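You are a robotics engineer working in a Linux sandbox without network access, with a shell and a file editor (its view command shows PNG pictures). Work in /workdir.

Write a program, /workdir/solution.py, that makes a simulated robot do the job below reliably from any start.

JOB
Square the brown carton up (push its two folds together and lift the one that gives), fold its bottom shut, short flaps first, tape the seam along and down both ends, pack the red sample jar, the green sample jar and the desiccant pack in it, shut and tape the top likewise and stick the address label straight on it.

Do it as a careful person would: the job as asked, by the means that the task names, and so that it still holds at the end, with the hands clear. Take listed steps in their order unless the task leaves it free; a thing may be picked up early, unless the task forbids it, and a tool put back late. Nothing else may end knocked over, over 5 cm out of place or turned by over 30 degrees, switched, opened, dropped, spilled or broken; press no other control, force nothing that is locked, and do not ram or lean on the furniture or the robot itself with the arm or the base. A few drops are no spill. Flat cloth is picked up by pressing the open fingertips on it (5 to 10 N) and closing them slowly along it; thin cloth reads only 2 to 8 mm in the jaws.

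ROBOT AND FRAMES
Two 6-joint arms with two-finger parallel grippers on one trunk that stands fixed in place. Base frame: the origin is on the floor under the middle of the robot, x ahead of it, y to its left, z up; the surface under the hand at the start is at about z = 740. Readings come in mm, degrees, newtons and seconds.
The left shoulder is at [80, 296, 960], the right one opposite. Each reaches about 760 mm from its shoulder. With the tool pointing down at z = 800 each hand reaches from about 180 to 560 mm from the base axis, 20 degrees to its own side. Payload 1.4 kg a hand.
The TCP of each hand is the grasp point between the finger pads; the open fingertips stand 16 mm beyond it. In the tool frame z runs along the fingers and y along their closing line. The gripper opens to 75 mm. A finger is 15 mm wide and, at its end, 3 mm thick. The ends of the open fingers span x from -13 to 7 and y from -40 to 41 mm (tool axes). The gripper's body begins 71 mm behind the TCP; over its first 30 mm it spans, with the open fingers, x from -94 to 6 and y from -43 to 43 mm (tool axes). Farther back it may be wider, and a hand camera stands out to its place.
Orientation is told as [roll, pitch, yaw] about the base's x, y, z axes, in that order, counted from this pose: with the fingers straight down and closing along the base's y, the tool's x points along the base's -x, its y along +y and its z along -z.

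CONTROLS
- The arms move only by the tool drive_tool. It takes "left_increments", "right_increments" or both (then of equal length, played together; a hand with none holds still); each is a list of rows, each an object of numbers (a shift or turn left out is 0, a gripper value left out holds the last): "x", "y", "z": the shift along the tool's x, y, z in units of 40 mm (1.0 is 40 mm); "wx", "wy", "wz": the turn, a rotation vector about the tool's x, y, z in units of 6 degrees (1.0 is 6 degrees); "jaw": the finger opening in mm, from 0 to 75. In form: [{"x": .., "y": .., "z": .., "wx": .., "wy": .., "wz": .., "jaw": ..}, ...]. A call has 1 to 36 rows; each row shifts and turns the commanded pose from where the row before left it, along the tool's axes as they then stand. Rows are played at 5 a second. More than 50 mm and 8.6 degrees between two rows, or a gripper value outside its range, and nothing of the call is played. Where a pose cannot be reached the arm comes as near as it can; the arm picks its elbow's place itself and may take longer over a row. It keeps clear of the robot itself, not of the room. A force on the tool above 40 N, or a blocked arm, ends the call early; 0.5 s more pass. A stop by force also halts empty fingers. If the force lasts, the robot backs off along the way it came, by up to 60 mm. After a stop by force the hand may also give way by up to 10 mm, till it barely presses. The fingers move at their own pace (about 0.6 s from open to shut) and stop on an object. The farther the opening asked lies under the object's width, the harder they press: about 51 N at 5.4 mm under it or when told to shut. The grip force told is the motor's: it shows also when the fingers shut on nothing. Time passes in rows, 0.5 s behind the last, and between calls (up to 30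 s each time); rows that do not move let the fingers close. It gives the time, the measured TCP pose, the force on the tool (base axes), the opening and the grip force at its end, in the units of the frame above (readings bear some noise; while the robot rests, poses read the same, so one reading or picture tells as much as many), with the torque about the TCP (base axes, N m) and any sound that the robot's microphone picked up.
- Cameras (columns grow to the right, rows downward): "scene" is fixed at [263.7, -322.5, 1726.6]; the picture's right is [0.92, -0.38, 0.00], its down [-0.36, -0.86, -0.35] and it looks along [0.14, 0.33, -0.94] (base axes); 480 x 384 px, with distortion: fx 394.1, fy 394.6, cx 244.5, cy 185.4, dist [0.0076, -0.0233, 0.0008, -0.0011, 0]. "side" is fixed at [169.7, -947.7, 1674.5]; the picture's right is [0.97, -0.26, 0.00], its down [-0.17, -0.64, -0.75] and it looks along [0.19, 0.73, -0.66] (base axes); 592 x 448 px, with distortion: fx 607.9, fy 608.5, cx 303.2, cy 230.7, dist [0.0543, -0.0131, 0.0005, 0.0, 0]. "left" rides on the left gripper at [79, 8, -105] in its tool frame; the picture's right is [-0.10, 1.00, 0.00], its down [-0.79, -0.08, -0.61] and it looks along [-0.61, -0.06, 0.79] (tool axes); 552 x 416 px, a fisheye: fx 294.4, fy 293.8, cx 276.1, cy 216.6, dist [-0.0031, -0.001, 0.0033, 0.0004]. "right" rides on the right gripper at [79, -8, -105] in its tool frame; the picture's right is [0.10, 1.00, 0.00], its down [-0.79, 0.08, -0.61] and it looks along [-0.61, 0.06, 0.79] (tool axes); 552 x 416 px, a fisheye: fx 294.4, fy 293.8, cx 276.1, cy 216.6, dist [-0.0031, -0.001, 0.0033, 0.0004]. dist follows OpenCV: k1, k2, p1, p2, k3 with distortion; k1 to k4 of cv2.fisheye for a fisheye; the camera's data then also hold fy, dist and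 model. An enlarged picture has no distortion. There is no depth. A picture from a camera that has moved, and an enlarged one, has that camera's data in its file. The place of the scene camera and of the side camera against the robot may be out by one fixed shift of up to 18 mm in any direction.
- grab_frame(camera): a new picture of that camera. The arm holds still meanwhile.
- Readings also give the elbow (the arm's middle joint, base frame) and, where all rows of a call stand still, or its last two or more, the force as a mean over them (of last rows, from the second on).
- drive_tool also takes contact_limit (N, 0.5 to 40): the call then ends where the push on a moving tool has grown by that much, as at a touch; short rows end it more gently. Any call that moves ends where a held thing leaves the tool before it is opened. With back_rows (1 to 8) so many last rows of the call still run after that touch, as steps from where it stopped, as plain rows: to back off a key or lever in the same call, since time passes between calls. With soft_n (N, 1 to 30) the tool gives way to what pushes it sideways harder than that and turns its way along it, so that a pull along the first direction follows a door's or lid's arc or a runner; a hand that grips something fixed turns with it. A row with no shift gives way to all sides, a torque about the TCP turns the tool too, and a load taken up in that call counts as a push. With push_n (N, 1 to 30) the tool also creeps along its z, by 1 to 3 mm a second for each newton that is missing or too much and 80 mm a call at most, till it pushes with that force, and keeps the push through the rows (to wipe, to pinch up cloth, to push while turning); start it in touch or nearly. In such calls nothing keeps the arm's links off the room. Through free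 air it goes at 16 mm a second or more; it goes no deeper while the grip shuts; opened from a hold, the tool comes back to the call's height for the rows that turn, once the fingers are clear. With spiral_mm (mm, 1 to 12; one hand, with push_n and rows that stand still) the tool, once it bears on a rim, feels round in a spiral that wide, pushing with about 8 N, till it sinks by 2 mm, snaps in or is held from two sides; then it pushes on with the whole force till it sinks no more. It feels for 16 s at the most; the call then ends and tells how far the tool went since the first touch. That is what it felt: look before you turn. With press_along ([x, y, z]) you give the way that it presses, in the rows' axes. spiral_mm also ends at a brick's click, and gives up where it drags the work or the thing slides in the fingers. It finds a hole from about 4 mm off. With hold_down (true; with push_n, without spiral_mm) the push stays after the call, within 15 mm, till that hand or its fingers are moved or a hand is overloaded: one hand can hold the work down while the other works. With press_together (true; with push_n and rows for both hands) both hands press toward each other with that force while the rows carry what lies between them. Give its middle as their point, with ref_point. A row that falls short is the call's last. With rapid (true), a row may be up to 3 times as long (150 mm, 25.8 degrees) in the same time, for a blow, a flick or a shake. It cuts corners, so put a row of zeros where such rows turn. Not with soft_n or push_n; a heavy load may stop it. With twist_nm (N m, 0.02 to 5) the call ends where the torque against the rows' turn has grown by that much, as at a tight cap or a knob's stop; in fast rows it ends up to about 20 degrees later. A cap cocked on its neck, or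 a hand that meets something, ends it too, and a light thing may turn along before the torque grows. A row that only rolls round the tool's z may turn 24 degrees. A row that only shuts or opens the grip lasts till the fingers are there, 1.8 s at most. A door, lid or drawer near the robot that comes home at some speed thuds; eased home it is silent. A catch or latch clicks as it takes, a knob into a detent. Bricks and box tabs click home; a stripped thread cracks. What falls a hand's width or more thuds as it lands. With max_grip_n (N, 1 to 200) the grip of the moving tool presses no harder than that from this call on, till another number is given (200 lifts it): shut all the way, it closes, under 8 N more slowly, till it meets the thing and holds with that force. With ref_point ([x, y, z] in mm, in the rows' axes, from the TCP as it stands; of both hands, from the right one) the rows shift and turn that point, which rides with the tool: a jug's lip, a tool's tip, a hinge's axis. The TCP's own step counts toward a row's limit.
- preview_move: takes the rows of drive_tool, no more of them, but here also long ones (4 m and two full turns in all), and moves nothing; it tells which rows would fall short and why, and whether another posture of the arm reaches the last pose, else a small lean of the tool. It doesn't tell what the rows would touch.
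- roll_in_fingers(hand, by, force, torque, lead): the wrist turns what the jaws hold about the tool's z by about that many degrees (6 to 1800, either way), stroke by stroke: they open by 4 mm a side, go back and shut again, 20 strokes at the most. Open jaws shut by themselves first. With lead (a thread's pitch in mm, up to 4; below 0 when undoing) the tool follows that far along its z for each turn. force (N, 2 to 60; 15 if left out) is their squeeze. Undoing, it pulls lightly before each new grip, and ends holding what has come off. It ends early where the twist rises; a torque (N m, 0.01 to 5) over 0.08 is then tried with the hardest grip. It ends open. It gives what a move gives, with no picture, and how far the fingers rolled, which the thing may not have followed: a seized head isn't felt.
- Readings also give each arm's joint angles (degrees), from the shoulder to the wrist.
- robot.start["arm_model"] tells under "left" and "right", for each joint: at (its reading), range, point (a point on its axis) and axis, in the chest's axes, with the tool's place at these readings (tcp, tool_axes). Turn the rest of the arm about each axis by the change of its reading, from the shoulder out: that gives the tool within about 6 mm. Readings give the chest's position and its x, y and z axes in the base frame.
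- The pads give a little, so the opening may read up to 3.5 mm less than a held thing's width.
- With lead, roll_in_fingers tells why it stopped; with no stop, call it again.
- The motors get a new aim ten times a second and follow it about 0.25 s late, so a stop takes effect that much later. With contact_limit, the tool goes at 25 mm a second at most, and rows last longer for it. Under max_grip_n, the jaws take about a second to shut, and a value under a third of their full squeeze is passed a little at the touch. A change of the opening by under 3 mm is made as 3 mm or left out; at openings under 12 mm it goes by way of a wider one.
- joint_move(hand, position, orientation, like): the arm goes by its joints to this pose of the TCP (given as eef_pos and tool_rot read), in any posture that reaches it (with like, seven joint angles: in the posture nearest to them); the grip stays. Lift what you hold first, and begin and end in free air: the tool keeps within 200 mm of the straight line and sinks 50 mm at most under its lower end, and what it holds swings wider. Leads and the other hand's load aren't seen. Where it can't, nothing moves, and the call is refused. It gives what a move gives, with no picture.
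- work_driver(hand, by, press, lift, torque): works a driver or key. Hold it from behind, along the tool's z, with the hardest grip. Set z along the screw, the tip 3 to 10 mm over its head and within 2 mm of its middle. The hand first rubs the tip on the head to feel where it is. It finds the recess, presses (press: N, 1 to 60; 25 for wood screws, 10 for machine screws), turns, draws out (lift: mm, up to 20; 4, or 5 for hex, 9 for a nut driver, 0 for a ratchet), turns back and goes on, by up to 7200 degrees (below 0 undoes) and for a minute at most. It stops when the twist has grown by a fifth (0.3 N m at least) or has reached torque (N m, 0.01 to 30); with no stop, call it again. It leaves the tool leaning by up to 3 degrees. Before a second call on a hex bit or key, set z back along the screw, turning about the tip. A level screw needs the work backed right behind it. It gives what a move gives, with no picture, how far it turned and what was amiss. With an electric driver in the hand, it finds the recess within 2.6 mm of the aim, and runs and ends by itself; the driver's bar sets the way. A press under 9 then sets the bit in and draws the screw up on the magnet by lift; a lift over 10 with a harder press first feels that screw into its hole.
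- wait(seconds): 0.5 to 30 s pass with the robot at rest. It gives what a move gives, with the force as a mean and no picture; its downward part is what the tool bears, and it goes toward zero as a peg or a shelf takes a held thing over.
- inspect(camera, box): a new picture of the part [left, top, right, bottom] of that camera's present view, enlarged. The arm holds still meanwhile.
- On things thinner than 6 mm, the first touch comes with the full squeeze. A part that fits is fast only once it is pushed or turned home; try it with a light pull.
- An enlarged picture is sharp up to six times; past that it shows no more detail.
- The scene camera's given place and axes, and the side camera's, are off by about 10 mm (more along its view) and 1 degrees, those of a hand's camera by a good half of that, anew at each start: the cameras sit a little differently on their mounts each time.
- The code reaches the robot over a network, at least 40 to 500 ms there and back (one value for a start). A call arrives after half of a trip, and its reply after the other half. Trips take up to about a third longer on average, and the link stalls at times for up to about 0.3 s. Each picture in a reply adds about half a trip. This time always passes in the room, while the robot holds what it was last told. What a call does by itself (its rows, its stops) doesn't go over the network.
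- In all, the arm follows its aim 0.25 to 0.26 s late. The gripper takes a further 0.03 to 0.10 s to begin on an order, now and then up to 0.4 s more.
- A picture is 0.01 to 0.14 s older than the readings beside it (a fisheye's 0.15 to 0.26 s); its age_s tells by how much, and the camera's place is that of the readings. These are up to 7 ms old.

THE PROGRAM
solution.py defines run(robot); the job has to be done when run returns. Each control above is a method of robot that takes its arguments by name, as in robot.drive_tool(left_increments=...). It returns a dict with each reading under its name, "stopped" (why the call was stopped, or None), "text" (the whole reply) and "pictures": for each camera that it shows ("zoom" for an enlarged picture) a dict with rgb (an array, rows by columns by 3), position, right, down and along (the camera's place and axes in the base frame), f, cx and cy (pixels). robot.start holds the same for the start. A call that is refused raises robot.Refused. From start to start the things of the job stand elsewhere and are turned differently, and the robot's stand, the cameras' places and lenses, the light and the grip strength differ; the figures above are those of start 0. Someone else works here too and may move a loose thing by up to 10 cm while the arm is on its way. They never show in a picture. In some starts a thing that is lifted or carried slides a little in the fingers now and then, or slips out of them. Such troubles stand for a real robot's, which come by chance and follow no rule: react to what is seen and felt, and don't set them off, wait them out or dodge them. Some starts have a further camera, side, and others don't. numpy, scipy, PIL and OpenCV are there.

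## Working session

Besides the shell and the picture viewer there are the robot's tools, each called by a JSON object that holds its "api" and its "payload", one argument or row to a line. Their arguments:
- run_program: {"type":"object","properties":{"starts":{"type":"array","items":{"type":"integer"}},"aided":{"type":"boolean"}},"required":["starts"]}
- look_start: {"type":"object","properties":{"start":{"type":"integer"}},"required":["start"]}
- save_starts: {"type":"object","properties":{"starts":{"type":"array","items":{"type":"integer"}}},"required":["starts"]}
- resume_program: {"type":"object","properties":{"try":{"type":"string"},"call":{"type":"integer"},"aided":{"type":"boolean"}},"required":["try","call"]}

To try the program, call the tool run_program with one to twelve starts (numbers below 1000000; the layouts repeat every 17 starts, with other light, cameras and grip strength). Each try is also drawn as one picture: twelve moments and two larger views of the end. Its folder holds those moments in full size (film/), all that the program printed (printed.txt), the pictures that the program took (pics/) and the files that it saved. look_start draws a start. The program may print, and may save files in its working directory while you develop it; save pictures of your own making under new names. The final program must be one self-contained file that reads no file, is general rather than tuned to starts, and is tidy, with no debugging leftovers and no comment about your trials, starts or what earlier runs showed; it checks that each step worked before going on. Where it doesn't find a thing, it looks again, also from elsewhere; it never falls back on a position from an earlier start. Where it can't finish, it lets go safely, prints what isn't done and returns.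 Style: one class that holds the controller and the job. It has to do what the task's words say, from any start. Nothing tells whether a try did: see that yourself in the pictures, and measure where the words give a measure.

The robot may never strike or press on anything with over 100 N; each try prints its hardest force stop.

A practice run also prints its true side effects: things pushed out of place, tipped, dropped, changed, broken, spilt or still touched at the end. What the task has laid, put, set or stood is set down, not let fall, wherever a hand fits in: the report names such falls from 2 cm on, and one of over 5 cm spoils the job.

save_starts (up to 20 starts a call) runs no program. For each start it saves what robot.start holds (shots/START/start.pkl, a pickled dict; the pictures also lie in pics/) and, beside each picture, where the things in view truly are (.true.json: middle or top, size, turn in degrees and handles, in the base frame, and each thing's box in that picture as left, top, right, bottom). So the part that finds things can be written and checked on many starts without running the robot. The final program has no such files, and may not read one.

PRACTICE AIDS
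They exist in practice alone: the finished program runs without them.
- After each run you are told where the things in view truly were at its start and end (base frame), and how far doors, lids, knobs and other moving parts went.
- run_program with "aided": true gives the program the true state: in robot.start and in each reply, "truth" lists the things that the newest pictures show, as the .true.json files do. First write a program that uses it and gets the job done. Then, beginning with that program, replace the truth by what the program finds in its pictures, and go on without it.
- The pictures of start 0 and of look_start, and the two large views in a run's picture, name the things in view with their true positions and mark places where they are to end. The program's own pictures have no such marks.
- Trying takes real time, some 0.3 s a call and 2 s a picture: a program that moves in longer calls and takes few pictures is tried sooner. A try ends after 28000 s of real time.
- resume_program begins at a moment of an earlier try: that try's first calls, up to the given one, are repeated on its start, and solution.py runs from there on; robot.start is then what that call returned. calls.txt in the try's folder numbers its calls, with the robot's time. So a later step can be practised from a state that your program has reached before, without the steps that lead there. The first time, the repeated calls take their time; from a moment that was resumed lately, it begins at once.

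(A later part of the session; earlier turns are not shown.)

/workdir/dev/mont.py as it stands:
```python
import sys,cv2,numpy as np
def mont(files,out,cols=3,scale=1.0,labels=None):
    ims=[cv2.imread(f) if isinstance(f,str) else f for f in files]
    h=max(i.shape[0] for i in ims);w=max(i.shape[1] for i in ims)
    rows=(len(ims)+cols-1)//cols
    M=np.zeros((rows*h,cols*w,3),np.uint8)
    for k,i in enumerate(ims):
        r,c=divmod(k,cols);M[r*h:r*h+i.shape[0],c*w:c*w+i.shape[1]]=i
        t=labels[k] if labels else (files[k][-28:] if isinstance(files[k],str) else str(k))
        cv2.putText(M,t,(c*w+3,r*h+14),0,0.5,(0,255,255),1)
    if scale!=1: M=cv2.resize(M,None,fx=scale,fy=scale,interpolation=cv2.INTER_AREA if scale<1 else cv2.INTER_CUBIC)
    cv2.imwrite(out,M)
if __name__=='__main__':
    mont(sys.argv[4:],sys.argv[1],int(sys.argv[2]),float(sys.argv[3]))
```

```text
truly, parts that move: brown carton left bottom flap turns from 90 (shut) to 0 (open) degrees: 0 at the start, 0 to 139.7 on the way, 89.7 at the end; brown carton front bottom flap turns from 90 (shut) to 0 (open) degrees: 0 at the start, -3 to 90.3 on the way, 90 at the end; brown carton left wall turns from 90 (shut) to 0 (open) degrees: 2 at the start, 2 to 100.7 on the way, 89.8 at the end; brown carton back bottom flap turns from 90 (shut) to 0 (open) degrees: 0 at the start, -2.2 to 90.3 on the way, 90 at the end; brown carton right bottom flap turns from 90 (shut) to 0 (open) degrees: -0 at the start, -0 to 137.2 on the way, 89.7 at the end; brown carton back wall turns from 90 (shut) to 0 (open) degrees: 178 at the start, 79.3 to 178 on the way, 90.2 at the end; brown carton left top flap turns from 90 (shut) to 0 (open) degrees: 0 at the start, 0 to 128.9 on the way, 89.9 at the end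; brown carton front top flap turns from 90 (shut) to 0 (open) degrees: 0 at the start, -1.9 to 90.3 on the way, 90.2 at the end
Trouble: the pack is not in the fingers
The carton is packed, taped and labelled.

start 122: the program ran to its end; ended at 1142 s after 477 calls; force stops 0; side effects: none; picture: runs/110_start122/film.png
truly, at the start (base frame, mm): red sample jar middle [260.0, 90.0, 760.0], turned 144.0 degrees; brown carton inside top [435.0, -118.0, 823.0], turned -131.0 degrees; green sample jar middle [371.0, 293.0, 760.0], turned -78.0 degrees; desiccant pack middle [374.0, 79.0, 752.0], turned 29.0 degrees; address label middle [514.0, 126.0, 815.0], turned -112.0 degrees; brown carton back bottom flap middle [295.0, -209.0, 751.0], turned to 0.0 degrees (shut 90.0, open 0.0); brown carton front bottom flap middle [399.0, -88.0, 742.0], turned to 0.0 degrees (shut 90.0, open 0.0); brown carton right bottom flap middle [275.0, -238.0, 745.0], turned to -0.0 degrees (shut 90.0, open 0.0); brown carton left bottom flap middle [425.0, -63.0, 748.0], turned to 0.0 degrees (shut 90.0, open 0.0); brown carton back wall middle [364.0, -268.0, 751.0], turned to 178.0 degrees (shut 90.0, open 0.0); brown carton right wall middle [341.0, -295.0, 745.0], turned to 2.0 degrees (shut 90.0, open 0.0); brown carton left wall middle [491.0, -120.0, 748.0], turned to 2.0 degrees (shut 90.0, open 0.0); label feeder middle [538.0, 116.0, 777.0], turned -112.0 degrees; brown carton back top flap middle [434.0, -328.0, 751.0], turned to 0.0 degrees (shut 90.0, open 0.0); brown carton front top flap middle [538.0, -206.0, 742.0], turned to 0.0 degrees (shut 90.0, open 0.0); brown carton right top flap middle [408.0, -352.0, 745.0], turned to -0.0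 degrees (shut 90.0, open 0.0)
truly, at the end (base frame, mm): brown carton middle [403.0, -206.0, 792.0], turned 145.0 degrees; red sample jar middle [517.0, -179.0, 767.0], turned 31.0 degrees; brown carton inside top [450.0, -139.0, 748.0], turned 145.0 degrees; green sample jar middle [469.0, -148.0, 766.0], turned -113.0 degrees; desiccant pack middle [402.0, -97.0, 759.0], turned 140.0 degrees; address label middle [425.0, -167.0, 845.0], turned -125.0 degrees; label feeder middle [538.0, 116.0, 777.0], turned -112.0 degrees; brown carton front top flap middle [427.0, -173.0, 843.0], turned to 90.2 degrees (shut 90.0, open 0.0); brown carton right top flap middle [388.0, -95.0, 839.0], turned to 89.9 degrees (shut 90.0, open 0.0); brown carton back top flap middle [474.0, -105.0, 843.0], turned to 90.0 degrees (shut 90.0, open 0.0)
truly, parts that move: brown carton back bottom flap turns from 90 (shut) to 0 (open) degrees: 0 at the start, -2.1 to 90.3 on the way, 90 at the end; brown carton front bottom flap turns from 90 (shut) to 0 (open) degrees: 0 at the start, -1.9 to 90.3 on the way, 90 at the end; brown carton right bottom flap turns from 90 (shut) to 0 (open) degrees: -0 at the start, -0 to 138.2 on the way, 89.7 at the end; brown carton left bottom flap turns from 90 (shut) to 0 (open) degrees: 0 at the start, 0 to 139.4 on the way, 89.7 at the end; brown carton back wall turns from 90 (shut) to 0 (open) degrees: 178 at the start, 78.6 to 178 on the way, 90.2 at the end; brown carton right wall turns from 90 (shut) to 0 (open) degrees: 2 at the start, 2 to 101.4 on the way, 89.8 at the end; brown carton left wall turns from 90 (shut) to 0 (open) degrees: 2 at the start, 2 to 101.4 on the way, 89.8 at the end; brown carton back top flap turns from 90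 (shut) to 0 (open) degrees: 0 at the start, -1 to 90.3 on the way, 90 at the end
The carton is packed, taped and labelled.

start 123: the program ran to its end; ended at 1165 s after 506 calls; force stops 0; side effects: none; picture: runs/110_start123/film.png
truly, at the start (base frame, mm): red sample jar middle [494.0, 137.0, 760.0], turned -35.0 degrees; brown carton inside top [477.0, -88.0, 823.0], turned -94.0 degrees; green sample jar middle [410.0, 79.0, 760.0], turned 158.0 degrees; desiccant pack middle [395.0, 160.0, 752.0], turned 4.0 degrees; address label middle [614.0, 110.0, 815.0], turned -76.0 degrees; brown carton front bottom flap middle [431.0, -85.0, 742.0], turned to 0.0 degrees (shut 90.0, open 0.0); brown carton left bottom flap middle [437.0, -50.0, 748.0], turned to 0.0 degrees (shut 90.0, open 0.0); brown carton back bottom flap middle [419.0, -244.0, 751.0], turned to 0.0 degrees (shut 90.0, open 0.0); brown carton right bottom flap middle [421.0, -279.0, 745.0], turned to -0.0 degrees (shut 90.0, open 0.0); brown carton left wall middle [524.0, -56.0, 748.0], turned to 2.0 degrees (shut 90.0, open 0.0); brown carton back wall middle [510.0, -251.0, 751.0], turned to 178.0 degrees (shut 90.0, open 0.0); brown carton right wall middle [508.0, -286.0, 745.0], turned to 2.0 degrees (shut 90.0, open 0.0); brown carton left top flap middle [612.0, -62.0, 748.0], turned to 0.0 degrees (shut 90.0, open 0.0); brown carton front top flap middle [613.0, -98.0, 742.0], turned to 0.0 degrees (shut 90.0, open 0.0); brown carton back top flap middle [601.0, -257.0, 751.0], turned to 0.0 degrees (shut 90.0, open 0.0); brown carton right top flap middle [595.0, -292.0, 745.0], turned to -0.0 degrees (shut 90.0, open 0.0)
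truly, at the end (base frame, mm): brown carton middle [407.0, -262.0, 792.0], turned 143.0 degrees; red sample jar middle [519.0, -240.0, 767.0], turned -101.0 degrees; brown carton inside top [456.0, -197.0, 748.0], turned 143.0 degrees; green sample jar middle [474.0, -205.0, 765.0], turned 78.0 degrees; desiccant pack middle [399.0, -157.0, 759.0], turned 142.0 degrees; address label middle [438.0, -225.0, 845.0], turned -128.0 degrees; brown carton right top flap middle [395.0, -151.0, 839.0], turned to 89.9 degrees (shut 90.0, open 0.0); brown carton front top flap middle [432.0, -230.0, 843.0], turned to 90.1 degrees (shut 90.0, open 0.0); label feeder middle [639.0, 116.0, 777.0], turned -76.0 degrees; brown carton back top flap middle [480.0, -163.0, 843.0], turned to 90.0 degrees (shut 90.0, open 0.0); brown carton right wall middle [362.0, -127.0, 792.0], turned to 89.7 degrees (shut 90.0, open 0.0); brown carton left top flap middle [517.0, -242.0, 839.0], turned to 89.9 degrees (shut 90.0, open 0.0)
truly, parts that move: brown carton front bottom flap turns from 90 (shut) to 0 (open) degrees: 0 at the start, -2.8 to 90.3 on the way, 90 at the end; brown carton left bottom flap turns from 90 (shut) to 0 (open) degrees: 0 at the start, 0 to 139.4 on the way, 89.7 at the end; brown carton back bottom flap turns from 90 (shut) to 0 (open) degrees: 0 at the start, -2.3 to 90.3 on the way, 90 at the end; brown carton right bottom flap turns from 90 (shut) to 0 (open) degrees: -0 at the start, -0 to 137.4 on the way, 89.7 at the end; brown carton left wall turns from 90 (shut) to 0 (open) degrees: 2 at the start, 2 to 96.4 on the way, 89.7 at the end; brown carton back wall turns from 90 (shut) to 0 (open) degrees: 178 at the start, 83.6 to 178 on the way, 90.3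 at the end; brown carton right wall turns from 90 (shut) to 0 (open) degrees: 2 at the start, 2 to 96.4 on the way, 89.7 at the end; brown carton left top flap turns from 90 (shut) to 0 (open) degrees: 0 at the start, 0 to 128.9 on the way, 89.9 at the end
Trouble: the green has been moved
The carton is packed, taped and labelled.

start 124: the program ran to its end; ended at 1267 s after 523 calls; force stops 1, the hardest at 40 N; side effects: none; picture: runs/110_start124/film.png
truly, at the start (base frame, mm): brown carton middle [462.0, -120.0, 742.0], turned -90.0 degrees; red sample jar middle [456.0, 249.0, 760.0], turned 157.0 degrees; brown carton inside top [417.0, -120.0, 823.0], turned -90.0 degrees; green sample jar middle [355.0, 51.0, 760.0], turned -69.0 degrees; desiccant pack middle [314.0, 248.0, 752.0], turned 79.0 degrees; address label middle [577.0, 140.0, 815.0], turned -90.0 degrees; brown carton front bottom flap middle [371.0, -120.0, 742.0], turned to 0.0 degrees (shut 90.0, open 0.0); brown carton left bottom flap middle [375.0, -85.0, 748.0], turned to 0.0 degrees (shut 90.0, open 0.0); brown carton back bottom flap middle [371.0, -280.0, 751.0], turned to 0.0 degrees (shut 90.0, open 0.0); brown carton left wall middle [462.0, -85.0, 748.0], turned to 2.0 degrees (shut 90.0, open 0.0); brown carton back wall middle [462.0, -280.0, 751.0], turned to 178.0 degrees (shut 90.0, open 0.0); brown carton right bottom flap middle [374.0, -315.0, 745.0], turned to -0.0 degrees (shut 90.0, open 0.0); brown carton right wall middle [462.0, -315.0, 745.0], turned to 2.0 degrees (shut 90.0, open 0.0); brown carton front top flap middle [553.0, -120.0, 742.0], turned to 0.0 degrees (shut 90.0, open 0.0); brown carton left top flap middle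 [549.0, -85.0, 748.0], turned to 0.0 degrees (shut 90.0, open 0.0); brown carton back top flap middle [553.0, -280.0, 751.0], turned to 0.0 degrees (shut 90.0, open 0.0)
truly, at the end (base frame, mm): brown carton middle [412.0, -206.0, 792.0], turned 145.0 degrees; red sample jar middle [527.0, -175.0, 767.0], turned -118.0 degrees; brown carton inside top [459.0, -139.0, 748.0], turned 145.0 degrees; green sample jar middle [480.0, -144.0, 765.0], turned -98.0 degrees; desiccant pack middle [406.0, -99.0, 759.0], turned 142.0 degrees; address label middle [433.0, -168.0, 845.0], turned -125.0 degrees; label feeder middle [603.0, 140.0, 777.0], turned -90.0 degrees; brown carton front top flap middle [435.0, -173.0, 843.0], turned to 90.1 degrees (shut 90.0, open 0.0); brown carton right top flap middle [396.0, -95.0, 839.0], turned to 89.9 degrees (shut 90.0, open 0.0)
truly, parts that move: brown carton front bottom flap turns from 90 (shut) to 0 (open) degrees: 0 at the start, -2.6 to 90.3 on the way, 90 at the end; brown carton left bottom flap turns from 90 (shut) to 0 (open) degrees: 0 at the start, 0 to 139 on the way, 89.7 at the end; brown carton back bottom flap turns from 90 (shut) to 0 (open) degrees: 0 at the start, -2 to 90.3 on the way, 90 at the end; brown carton left wall turns from 90 (shut) to 0 (open) degrees: 2 at the start, 2 to 96.2 on the way, 89.8 at the end; brown carton back wall turns from 90 (shut) to 0 (open) degrees: 178 at the start, 83.8 to 178 on the way, 90.2 at the end; brown carton right bottom flap turns from 90 (shut) to 0 (open) degrees: -0 at the start, -0 to 138.1 on the way, 89.7 at the end; brown carton right wall turns from 90 (shut) to 0 (open) degrees: 2 at the start, 2 to 96.2 on the way, 89.8 at the end; brown carton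 front top flap turns from 90 (shut) to 0 (open) degrees: 0 at the start, -0.3 to 90.3 on the way, 90.1 at the end
Trouble: stopped in row 12 (left hand): the force on the tool passed its limit at 40 N (the readings are from after the stop); the commanded pose is now the measured one
The carton is packed, taped and labelled.

start 125: the program ran to its end; ended at 1237 s after 527 calls; force stops 0; side effects: none; picture: runs/110_start125/film.png
truly, at the start (base frame, mm): brown carton middle [510.0, -117.0, 742.0], turned -66.0 degrees; red sample jar middle [423.0, 61.0, 760.0], turned 62.0 degrees; brown carton inside top [469.0, -135.0, 823.0], turned -66.0 degrees; green sample jar middle [309.0, 303.0, 760.0], turned -32.0 degrees; desiccant pack middle [393.0, 156.0, 752.0], turned 158.0 degrees; address label middle [574.0, 134.0, 815.0], turned -88.0 degrees; brown carton left bottom flap middle [416.0, -121.0, 748.0], turned to 0.0 degrees (shut 90.0, open 0.0); brown carton front bottom flap middle [426.0, -154.0, 742.0], turned to 0.0 degrees (shut 90.0, open 0.0); brown carton left wall middle [495.0, -85.0, 748.0], turned to 2.0 degrees (shut 90.0, open 0.0); brown carton back bottom flap middle [491.0, -300.0, 751.0], turned to 0.0 degrees (shut 90.0, open 0.0); label feeder middle [600.0, 135.0, 777.0], turned -88.0 degrees; brown carton left top flap middle [575.0, -50.0, 748.0], turned to 0.0 degrees (shut 90.0, open 0.0); brown carton right bottom flap middle [509.0, -331.0, 745.0], turned to -0.0 degrees (shut 90.0, open 0.0); brown carton back wall middle [575.0, -263.0, 751.0], turned to 178.0 degrees (shut 90.0, open 0.0); brown carton front top flap middle [593.0, -80.0, 742.0], turned to 0.0 degrees (shut 90.0, open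 0.0); brown carton right wall middle [589.0, -296.0, 745.0], turned to 2.0 degrees (shut 90.0, open 0.0)
truly, at the end (base frame, mm): brown carton middle [399.0, -210.0, 792.0], turned 145.0 degrees; red sample jar middle [513.0, -185.0, 767.0], turned -78.0 degrees; brown carton inside top [446.0, -143.0, 748.0], turned 145.0 degrees; green sample jar middle [463.0, -151.0, 765.0], turned -63.0 degrees; desiccant pack middle [396.0, -105.0, 759.0], turned -39.0 degrees; address label middle [421.0, -166.0, 845.0], turned -126.0 degrees; label feeder middle [600.0, 134.0, 777.0], turned -88.0 degrees; brown carton front top flap middle [422.0, -177.0, 843.0], turned to 90.1 degrees (shut 90.0, open 0.0); brown carton right top flap middle [383.0, -99.0, 839.0], turned to 89.8 degrees (shut 90.0, open 0.0); brown carton back top flap middle [469.0, -109.0, 843.0], turned to 90.1 degrees (shut 90.0, open 0.0)
truly, parts that move: brown carton left bottom flap turns from 90 (shut) to 0 (open) degrees: 0 at the start, 0 to 138.8 on the way, 89.7 at the end; brown carton front bottom flap turns from 90 (shut) to 0 (open) degrees: 0 at the start, -3.2 to 90.3 on the way, 90 at the end; brown carton left wall turns from 90 (shut) to 0 (open) degrees: 2 at the start, 2 to 89.8 on the way, 89.8 at the end; brown carton back bottom flap turns from 90 (shut) to 0 (open) degrees: 0 at the start, -2.1 to 90.3 on the way, 90 at the end; brown carton left top flap turns from 90 (shut) to 0 (open) degrees: 0 at the start, 0 to 128.9 on the way, 89.8 at the end; brown carton right bottom flap turns from 90 (shut) to 0 (open) degrees: -0 at the start, -0 to 138 on the way, 89.7 at the end; brown carton back wall turns from 90 (shut) to 0 (open) degrees: 178 at the start, 90.1 to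 178 on the way, 90.2 at the end; brown carton front top flap turns from 90 (shut) to 0 (open) degrees: 0 at the start, -1.8 to 90.3 on the way, 90.1 at the end
Trouble: the red has been moved
Trouble: stopped in row 6 (right hand): the held thing left the tool; the commanded pose is now the measured one
The carton is packed, taped and labelled.

start 126: the program ran to its end; ended at 1348 s after 556 calls; force stops 0; side effects: none; picture: runs/110_start126/film.png
truly, at the start (base frame, mm): red sample jar middle [315.0, -5.0, 760.0], turned -73.0 degrees; brown carton inside top [378.0, -175.0, 823.0], turned -90.0 degrees; green sample jar middle [386.0, 106.0, 760.0], turned -114.0 degrees; desiccant pack middle [485.0, 42.0, 752.0], turned 97.0 degrees; address label middle [577.0, 40.0, 815.0], turned -90.0 degrees; brown carton front bottom flap middle [331.0, -175.0, 742.0], turned to 0.0 degrees (shut 90.0, open 0.0); brown carton left bottom flap middle [335.0, -140.0, 748.0], turned to 0.0 degrees (shut 90.0, open 0.0); brown carton back bottom flap middle [331.0, -335.0, 751.0], turned to 0.0 degrees (shut 90.0, open 0.0); brown carton left wall middle [423.0, -140.0, 748.0], turned to 2.0 degrees (shut 90.0, open 0.0); brown carton back wall middle [422.0, -335.0, 751.0], turned to 178.0 degrees (shut 90.0, open 0.0); brown carton right bottom flap middle [335.0, -370.0, 745.0], turned to -0.0 degrees (shut 90.0, open 0.0); brown carton right wall middle [422.0, -370.0, 745.0], turned to 2.0 degrees (shut 90.0, open 0.0); brown carton front top flap middle [514.0, -175.0, 742.0], turned to 0.0 degrees (shut 90.0, open 0.0); brown carton left top flap middle [510.0, -140.0, 748.0], turned to 0.0 degrees (shut 90.0, open 0.0); brown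 carton back top flap middle [514.0, -335.0, 751.0], turned to 0.0 degrees (shut 90.0, open 0.0); brown carton right top flap middle [510.0, -370.0, 745.0], turned to -0.0 degrees (shut 90.0, open 0.0)
truly, at the end (base frame, mm): brown carton middle [404.0, -293.0, 792.0], turned 145.0 degrees; red sample jar middle [516.0, -270.0, 767.0], turned -149.0 degrees; brown carton inside top [452.0, -227.0, 748.0], turned 145.0 degrees; green sample jar middle [468.0, -233.0, 765.0], turned -147.0 degrees; desiccant pack middle [408.0, -190.0, 759.0], turned -40.0 degrees; address label middle [431.0, -249.0, 845.0], turned -126.0 degrees; brown carton right top flap middle [389.0, -182.0, 839.0], turned to 89.8 degrees (shut 90.0, open 0.0); brown carton front top flap middle [428.0, -260.0, 843.0], turned to 90.1 degrees (shut 90.0, open 0.0); label feeder middle [603.0, 40.0, 777.0], turned -90.0 degrees; brown carton back top flap middle [475.0, -192.0, 843.0], turned to 90.1 degrees (shut 90.0, open 0.0); brown carton right wall middle [356.0, -158.0, 792.0], turned to 89.5 degrees (shut 90.0, open 0.0)
truly, parts that move: brown carton front bottom flap turns from 90 (shut) to 0 (open) degrees: 0 at the start, -3 to 90.3 on the way, 90 at the end; brown carton left bottom flap turns from 90 (shut) to 0 (open) degrees: 0 at the start, 0 to 138.8 on the way, 89.7 at the end; brown carton back bottom flap turns from 90 (shut) to 0 (open) degrees: 0 at the start, -2.3 to 90.3 on the way, 90 at the end; brown carton left wall turns from 90 (shut) to 0 (open) degrees: 2 at the start, 2 to 100.3 on the way, 89.5 at the end; brown carton back wall turns from 90 (shut) to 0 (open) degrees: 178 at the start, 79.7 to 178 on the way, 90.5 at the end; brown carton right bottom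 flap turns from 90 (shut) to 0 (open) degrees: -0 at the start, -0 to 137.4 on the way, 89.7 at the end; brown carton right wall turns from 90 (shut) to 0 (open) degrees: 2 at the start, 2 to 100.3 on the way, 89.5 at the end; brown carton front top flap turns from 90 (shut) to 0 (open) degrees: 0 at the start, -0.1 to 90.3 on the way, 90.1 at the end
The carton is packed, taped and labelled.
```

```bash
cd /workdir && cp solution.py dev/solution_110.py && ls runs/110_start115 runs/110_start115/film && ls runs/110_start115/pics | tail -20 && fs=""; for s in $(seq 115 126); do f=$(ls runs/110_start$s/pics/*zoom.png | tail -1); fs="$fs $f"; done; python3 dev/mont.py /tmp/m.png 4 0.8 $fs; cat runs/110_start115/printed.txt
```

```text
runs/110_start115:
calls.txt
film
film.png
pics
printed.txt
solution.py

runs/110_start115/film:
00_0s.png
01_39s.png
02_97s.png
03_152s.png
04_216s.png
05_309s.png
06_486s.png
07_679s.png
08_844s.png
09_992s.png
10_1229s.png
11_1367s.png
577_zoom.json
577_zoom.png
588_zoom.json
588_zoom.png
589_left.json
589_left.png
590_right.json
590_right.png
592_right.json
592_right.png
594_right.json
594_right.png
603_right.json
603_right.png
606_zoom.json
606_zoom.png
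607_left.json
607_left.png
608_right.json
608_right.png
Trouble: the carton has slipped
The carton is packed, taped and labelled.
```

View /workdir/runs/110_start115/film.png

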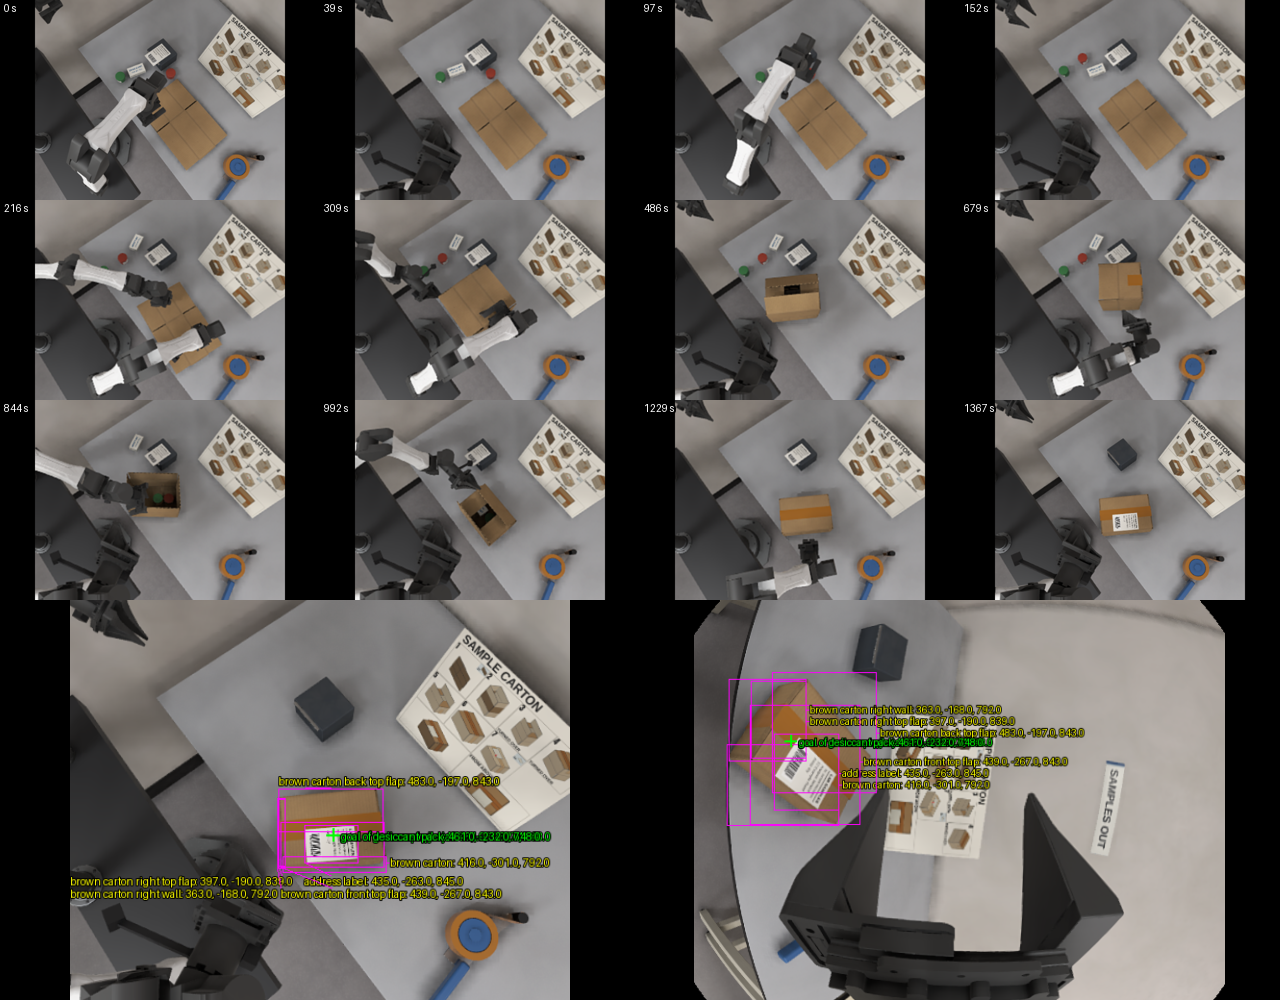

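View /tmp/m.png

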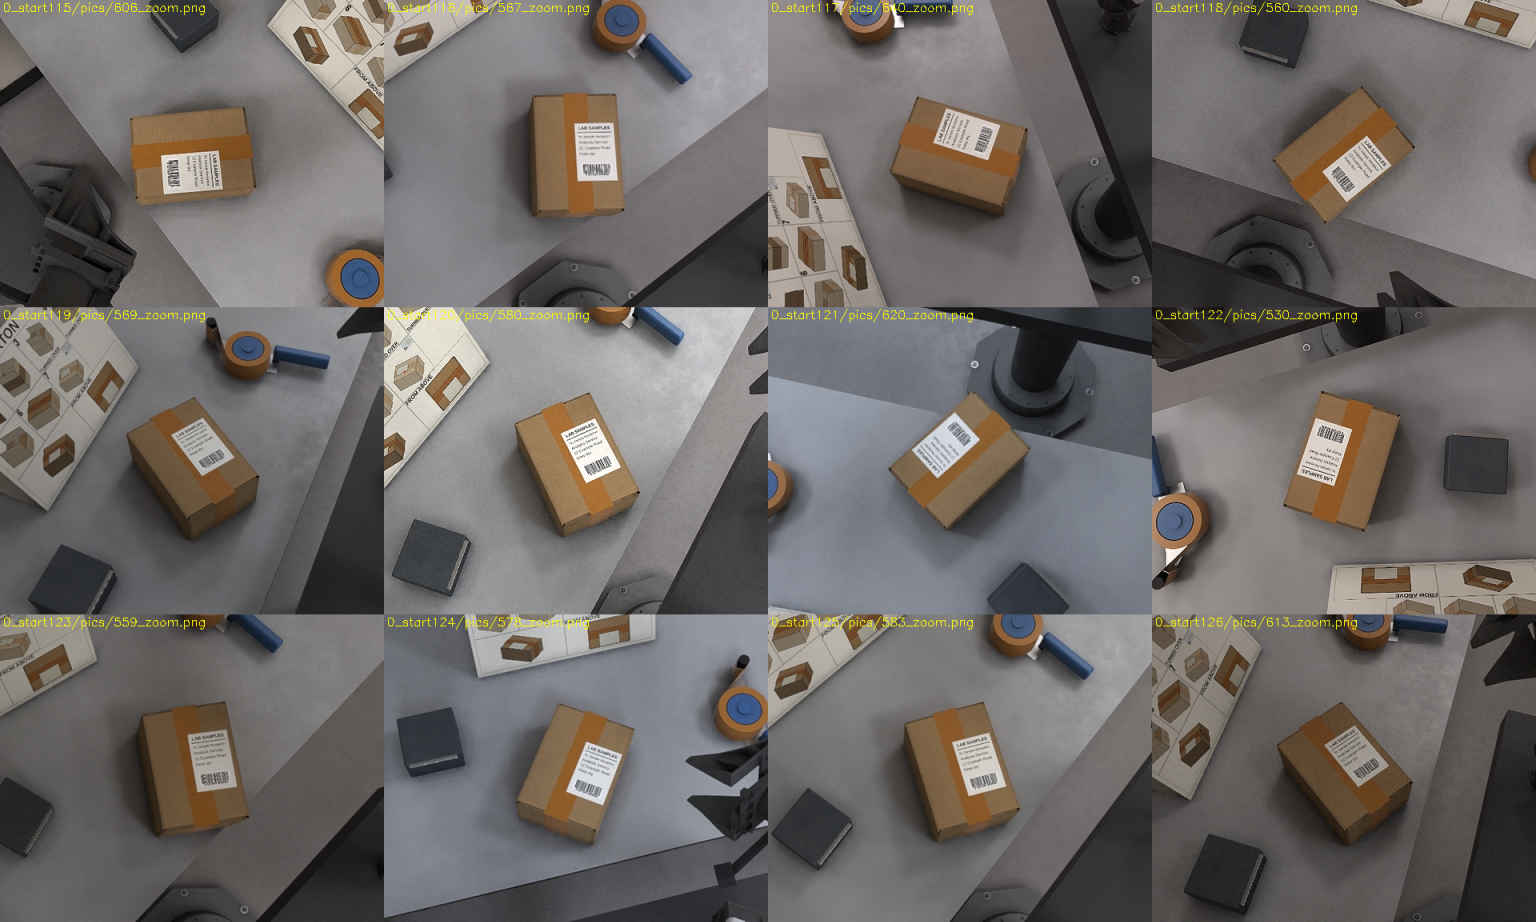

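```bash
cd /workdir && cat src/a_head.py src/h_job.py src/z_tail.py
```

```text
"""Erect, pack, tape and label a carton with two soft-jointed arms.

Lengths are in mm, angles in degrees, forces in N, all in the base frame.  A waypoint is
(position, axes, wrench): where the tool is to stand and what it is to exert there.  The joints
are springs, so a wrench is made by commanding them past the waypoint.  A set of boxes is
(centres, axes, half sizes).
"""
import warnings
from collections import Counter
from contextlib import suppress
from functools import partial
from itertools import combinations, product

import cv2
import numpy as np
from scipy.ndimage import map_coordinates
from scipy.sparse.csgraph import dijkstra
from scipy.spatial.distance import cdist
from scipy.spatial.transform import Rotation

LEFT, RIGHT = HANDS = ('left', 'right')
LYING, INVERTED, ON_END, UPRIGHT = 'lying', 'inverted', 'on end', 'upright'
HINGE = {INVERTED: 181.5, ON_END: 150, UPRIGHT: 104.4}
GOODS = 'red', 'green', 'pack'
TAPING, ROLLING = -35, -40
SLOTS = {'red': (TAPING, 78, 45), 'green': (TAPING, 21, 10), 'pack': (90, 65, 30)}
OTHER = {LEFT: RIGHT, RIGHT: LEFT}
SIDE = {LEFT: 1, RIGHT: -1}
SHOULDER = {hand: np.array([60, 300. * SIDE[hand], 960]) for hand in HANDS}
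JOINT_LOW = np.array([-148., -88, 2, -88, 2, -118])
JOINT_HIGH = np.array([173., 118, 175, 88, 178, 118])
STIFFNESS = np.array([80., 80, 80, 10, 10, 10])
FLEX = .085
SAG = np.array([0, 2.5, -1, 5.5, 1.5, 0]) / 1000
DOWN = np.diag([-1., 1, -1])
EX, EY, EZ = np.eye(3)
TIP, OUTER = np.array([-3., 0, 16]), np.array([-3., -37.5, 16])
PARKED = {LEFT: np.array([-25., -4, 106, 66, 34, -79]), RIGHT: np.array([-33., -39, 104, 70, 36, 61])}
LOOKOUT = np.array([-32., 42, 49, 71, 32, -101])
BALL = 42
TABLE = 740.
CARD = 3.4
LENS = np.array([79., 0, -105])
CORNERS = np.array(list(product((-1, 1), repeat=3)))


def require(condition, otherwise):
    if not condition:
        raise RuntimeError(otherwise)


def vec(*values):
    return np.array(values, float)


def cs(angle):
    return np.cos(np.radians(angle)), np.sin(np.radians(angle))


def rx(angle):
    c, s = cs(angle)
    return np.array([[1, 0, 0], [0, c, -s], [0, s, c]])


def ry(angle):
    c, s = cs(angle)
    return np.array([[c, 0, s], [0, 1, 0], [-s, 0, c]])


def rz(angle):
    c, s = cs(angle)
    return np.array([[c, -s, 0], [s, c, 0], [0, 0, 1]])


def turned(rotvec):
    return Rotation.from_rotvec(np.radians(rotvec)).as_matrix()


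def rotvec(axes):
    return np.degrees(Rotation.from_matrix(axes).as_rotvec())


def norm(v):
    return np.linalg.norm(v, axis=-1)


def wrap(angle, period=360):
    return (angle + period / 2) % period - period / 2


def aim(heading, pitch, roll=0):
    """Tool axes that point along a heading, pitched up from straight down."""
    return rz(heading) @ ry(-pitch) @ DOWN @ rz(roll)


def way(point, axes, force=(0, 0, 0), at=TIP, torque=(0, 0, 0)):
    """Waypoint that puts the tool's point `at` on `point` and exerts `force` there."""
    arm = axes @ at
    return point - arm, axes, np.r_[force, np.cross(arm / 1000, force) + torque]


def spot(place, point):
    """A point given in the frame of a place (x, y, heading) on the table."""
    return vec(*place[:2], TABLE) + np.asarray(point) @ rz(place[2]).T


def moved(place, x, y, turn=0):
    return vec(*spot(place, (x, y, 0))[:2], place[2] + turn)


def local(place, point, axes, force=(0, 0, 0), at=TIP, torque=(0, 0, 0)):
    """A waypoint given in the frame of a place."""
    turn = rz(place[2])
    return way(spot(place, point), turn @ axes, turn @ force, at, turn @ torque)


def shifted(waypoint, shift):
    return (waypoint[0] + shift, *waypoint[1:])


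def both(*moments):
    """Each hand's path from a series of moments, which give each hand a waypoint."""
    return {hand: [moment[hand] for moment in moments] for hand in moments[0]}


def box(centre, heading, half):
    return vec(centre), rz(heading)[None], vec(half)


def joined(sets):
    return tuple(map(np.concatenate, zip(*sets)))


def corners(boxes):
    return boxes[0][:, None] + (CORNERS * boxes[2][:, None]) @ boxes[1].transpose(0, 2, 1)


def drum(x, y, radius, low, high):
    return np.array([(x + radius * cs(a)[0], y + radius * cs(a)[1], z) for a in range(0, 360, 12) for z in (low, high)])


def forward(hand, q):
    """Tool position and axes, and the joints' places and axes."""
    g = -SIDE[hand]
    base = rz(g * q[0])
    shoulder = SHOULDER[hand] + base[:, 0] * 20
    elbow = shoulder + base @ ry(q[1]) @ (0, 0, 264)
    wrist = elbow + base @ ry(q[1] + q[2]) @ (-60, 0, 245)
    bent = base @ ry(q[1] + q[2] + q[3])
    neck = wrist + bent[:, 2] * 74
    axes = bent @ rx(g * (q[4] - 90)) @ rz(g * q[5])
    places = np.array([SHOULDER[hand], shoulder, elbow, wrist, neck, neck])
    pins = np.array([g * EZ, base[:, 1], base[:, 1], base[:, 1], g * bent[:, 0], g * axes[:, 2]])
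    return neck + axes @ (44, 0, 166.3), axes, places, pins


def inverse(hand, position, axes):
    """Joint angles for a tool pose, and how many mm of reach are left."""
    g = -SIDE[hand]
    neck = position - axes @ (44, 0, 166.3) - SHOULDER[hand]
    heading = np.degrees(np.arctan2(neck[1], neck[0]))
    local = rz(-heading) @ axes
    pitch = (np.degrees(np.arctan2(local[0, 2], local[2, 2])) + 60) % 360 - 60
    sway = -np.degrees(np.arcsin(np.clip(local[1, 2], -1, 1)))
    rest = (ry(pitch) @ rx(sway)).T @ local
    out, up = np.hypot(*neck[:2]) - 20 - 74 * cs(pitch)[1], neck[2] - 74 * cs(pitch)[0]
    span, fore = np.hypot(out, up), np.hypot(245, 60)
    bend = np.arccos(np.clip((span ** 2 - 264 ** 2 - fore ** 2) / (2 * 264 * fore), -1, 1))
    lift = np.degrees(np.arctan2(out, up) - np.arctan2(fore * np.sin(bend), 264 + fore * np.cos(bend)))
    elbow = np.degrees(bend + np.arctan2(60, 245))
    roll = np.degrees(np.arctan2(rest[1, 0], rest[0, 0]))
    return vec(g * heading, lift, elbow, pitch - lift - elbow, 90 + g * sway, g * roll), 264 + fore - span


def yielding(hand, q, wrench=np.zeros(6)):
    """Degrees by which the links sag under the hand's weight, and by which the joints give under a wrench."""
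    position, axes, places, pins = forward(hand, q)
    levers = np.cross(pins, position - places)
    sag = -SAG * (levers - np.cross(pins, axes @ (36, 0, 100)))[:, 2]
    return sag, np.degrees((levers @ wrench[:3] / 1000 + pins @ wrench[3:]) / STIFFNESS) * (1 + FLEX)


def panels(centre, axes, shear, flaps):
    """The carton's twelve boards.  Its x runs along the seam and its z along the tube;
    flaps[end][wall] counts the walls at -y, +x, +y, -x, and end 1 is at +z."""
    slant = vec(-cs(shear)[0], cs(shear)[1], 0) * 80
    corners = [-115 * EX - slant, 115 * EX - slant, 115 * EX + slant, -115 * EX + slant]
    boards = []
    for k in range(4):
        a, b = corners[k], corners[(k + 1) % 4]
        length, middle, rise = norm(b - a), (a + b) / 2, (50.5, 47)[k % 2]
        along = (b - a) / length
        out = vec(along[1], -along[0], 0)
        boards.append((middle + out * CARD / 2, np.c_[along, out, EZ], (length / 2, CARD / 2, rise)))
        for end, z in enumerate((-EZ, EZ)):
            c, s = cs(flaps[end][k])
            free, face = z * c - out * s, out * c + z * s
            boards.append((middle + z * rise + free * 40 + face * CARD / 2, np.c_[along, face, free],
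                           (length / 2 - 3, CARD / 2, 40)))
    centres, frames, halves = map(np.array, zip(*boards))
    return centre + centres @ axes.T, axes @ frames, halves


def distance(points, boxes):
    """Signed distance from each point to the nearest box."""
    over = abs((points[None] - boxes[0][:, None]) @ boxes[1]) - boxes[2][:, None]
    return (norm(np.maximum(over, 0)) + np.minimum(over.max(2), 0)).min(0)


def off_line(points, a, b):
    """Least distance of the points from a line segment."""
    share = np.clip((points - a) @ (b - a) / ((b - a) @ (b - a)), 0, 1)
    return norm(points - a - share[:, None] * (b - a)).min()


def cast(boxes, eye, rays):
    """How many ray lengths from the eye each ray meets its first box, and which."""
    origin = np.einsum('bi,bij->bj', eye - boxes[0], boxes[1])[:, None]
    local = rays @ boxes[1] + 1e-12
    a, b = (-boxes[2][:, None] - origin) / local, (boxes[2][:, None] - origin) / local
    enter, leave = np.minimum(a, b).max(2), np.maximum(a, b).min(2)
    hits = np.where((enter <= leave) & (enter > 0), enter, np.inf)
    return hits.min(0), hits.argmin(0)


def project(camera, points):
    local = (points - camera['position']) @ camera['axes']
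    k = camera.get('dist', np.zeros(5))
    if camera.get('model') == 'fisheye':
        radius = np.maximum(norm(local[..., :2]), 1e-9)
        t = np.arctan2(radius, local[..., 2])
        flat = local[..., :2] * (t * np.polyval([*k[::-1], 1], t * t) / radius)[..., None]
    else:
        flat = np.clip(local[..., :2] / np.maximum(local[..., 2:], 1), -1.5, 1.5)
        x, y = flat[..., 0], flat[..., 1]
        r2 = x * x + y * y
        skew = np.stack([2 * k[2] * x * y + k[3] * (r2 + 2 * x * x), k[2] * (r2 + 2 * y * y) + 2 * k[3] * x * y], -1)
        flat = flat * np.polyval([k[4], k[1], k[0], 1], r2)[..., None] + skew
    return flat * (camera['f'], camera.get('fy', camera['f'])) + (camera['cx'], camera['cy'])


def sample(image, pixels):
    return map_coordinates(image, [pixels[..., 1], pixels[..., 0]], order=1, cval=np.nan)


def ramp(value, low, high):
    return np.clip((value - low) / (high - low), 0, 1)


def climb(score, x, steps, rounds=5):
    """Pattern search for the highest score."""
    x = vec(*x)
    best = score(x)
    for level in range(rounds):
        for _ in range(8):
            before = best
            for step in np.diag(steps) / 2 ** level:
                for trial in (x + step, x - step):
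                    value = score(trial)
                    if value > best:
                        x, best = trial, value
                        break
            if best == before:
                break
    return x, best


PLATFORM = box((35, 0, 660), 0, (125, 450, 200))
STAND = joined([PLATFORM, box((-55, 0, 1000), 0, (35, 35, 400)), box((-55, 0, 1600), 0, (130, 170, 250))])
ROLLER, BALANCE = vec(235.5, -32.5, 0), vec(115, 10, 0)
FORWARD = [(np.zeros(3), ry(-pitch) @ DOWN) for pitch in (25, 40, 48)]
REVERSED = 35 * EX, rz(180) @ ry(22) @ DOWN
GUN = np.r_[drum(128, 26.5, 54, -29, 29), drum(235.5, -32.5, 12, -29, 29)[::5],
            [(x, y, z) for x, y in ((-60, 0), (100, -30), (160, -40), (200, -45), (225, -5)) for z in (-20, 20)]]
ROLL = [(hue, drum(128, 26.5, radius, z, z))
        for hue, radius, z in (('orange', 53, 53), ('dark', 37, 54), ('blue', 35.2, 54.5))]
SOLIDS = {'red': [('red', drum(0, 0, 25, 0, 40))], 'green': [('green', drum(0, 0, 25, 0, 40))],
          'gun': [('blue', CORNERS * (62, 11, 14) + (3, -2, 29)), *ROLL]}

    # ---- the job

    def next_step(self):
        """The step that the state of the job calls for, or None when all is done."""
        if self.carton is None:
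            return self.calibrate
        if 'anything' in self.things:
            return self.survey
        if self.fallen:
            return self.level_pack
        shear, long, short = self.carton[3], self.carton[[4, 6]], self.carton[[5, 7]]
        if self.stance == LYING:
            if abs(shear - 90) < 4.5 + self.tries[LYING, 'lock_tube'] and short[0] > 42:
                return self.stand_up
            return self.open_flat if shear < 10 or shear < 62 and self.misplaced() else self.lock_tube
        if self.taped and self.stance != UPRIGHT:
            return self.roll_quarter
        if self.stance == UPRIGHT and len(self.packed) < len(GOODS):
            return self.pack
        if self.stance not in self.taped:
            if self.stroked and self.shut():
                return self.inspect_tape
            if long.min() < 22:
                return self.fold_near if long.max() > 22 else self.fold_far if short.min() > 62 else self.fold_short
            return self.tape if long.min() > 42 and self.tries[self.stance, 'press_long'] else self.press_long
        if self.labelled != 'stuck':
            return self.press_label if self.labelled else self.stick_label
        return self.return_gun if self.gun_astray() else None

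    def withdraw(self, hand):
        """Draw a hand back the way that leaves it the most room, and then up."""
        position, axes = self.target[hand][:2]
        ways = [-axes[:, 2], EZ, EZ - axes[:, 2], EZ / 2 - EX, EZ / 2 + EY * SIDE[hand]]
        paths = [[(position + direction / norm(direction) * length + up * EZ, axes, np.zeros(6))
                  for length, up in ((35, 0), (70, 0), (70, rise))] for rise in (90, 30) for direction in ways]
        path = self.best(paths, lambda path: {hand: path}, good=4, least=-30, without=())
        if path and min(self.solve(hand, waypoint)[1] for waypoint in path) > 1:
            self.move({hand: path}, step=10)

    def recover(self, keep=('label',)):
        """Stop pushing, let go of the carton, put back what is held and take the hands aside."""
        count = 3 + int(max(self.rows_between(hand, self.command[hand], self.joints(hand), 10, 3) for hand in HANDS))
        self.play({hand: list(np.linspace(self.command[hand], self.joints(hand), count)[1:]) for hand in HANDS})
        self.resync_targets()
        holder, name, put_back = self.held or (None, None, None)
        if name in ('gun', *GOODS) and self.width(holder) < 12:
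            at = self.point(holder, np.zeros(3))
            self.note(name, self.place[name] if name == 'gun' else vec(*at[:2], self.place[name][2]))
            self.release(holder, 60)
            self.fallen = self.fallen or name == 'pack'
        for hand in (RIGHT, LEFT):
            if norm(self.command[hand] - PARKED[hand]) > 8:
                if hand != holder and self.jaw[hand] == 0 and self.width(hand) > 1.5:
                    self.grip(hand, 40)
                with suppress(RuntimeError):
                    self.withdraw(hand)
        if self.held and name not in keep:
            self.park(OTHER[holder])
            put_back()
        self.park()
        for hand in HANDS:
            self.anchor(hand)

    def work(self):
        """Take step after step, and after each look at what it has made of the carton."""
        troubles, troubled = 0, False
        while troubles < 15:
            try:
                if troubled:
                    self.recover()
                if self.carton is not None and 'anything' not in self.things:
                    self.locate()
                step, self.slack, troubled = self.next_step(), 17 if troubled else 27, False
                if step is None:
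                    return print('The carton is packed, taped and labelled.')
                self.tries[self.stance, step.__name__] += 1
                if self.tries[self.stance, step.__name__] > 14:
                    break
                step()
            except (RuntimeError, self.robot.Refused) as trouble:
                print('Trouble:', trouble)
                troubles, troubled = troubles + 1, True
        self.give_up()

    def give_up(self):
        """Let go where things stand, and tell what is not done."""
        for _ in range(3):
            with suppress(RuntimeError, self.robot.Refused):
                self.recover(keep=())
                break
        done = {'squaring the carton up': self.stance != LYING, 'taping the bottom': INVERTED in self.taped,
                'packing the goods': len(self.packed) == len(GOODS), 'taping the top': UPRIGHT in self.taped,
                'sticking the label on': self.labelled == 'stuck', 'putting the tape gun back': not self.gun_astray()}
        print('Not done:', ', '.join(part for part in done if not done[part]))


def run(robot):
    with warnings.catch_warnings():
        warnings.simplefilter('ignore')
        Packer(robot).work()
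```

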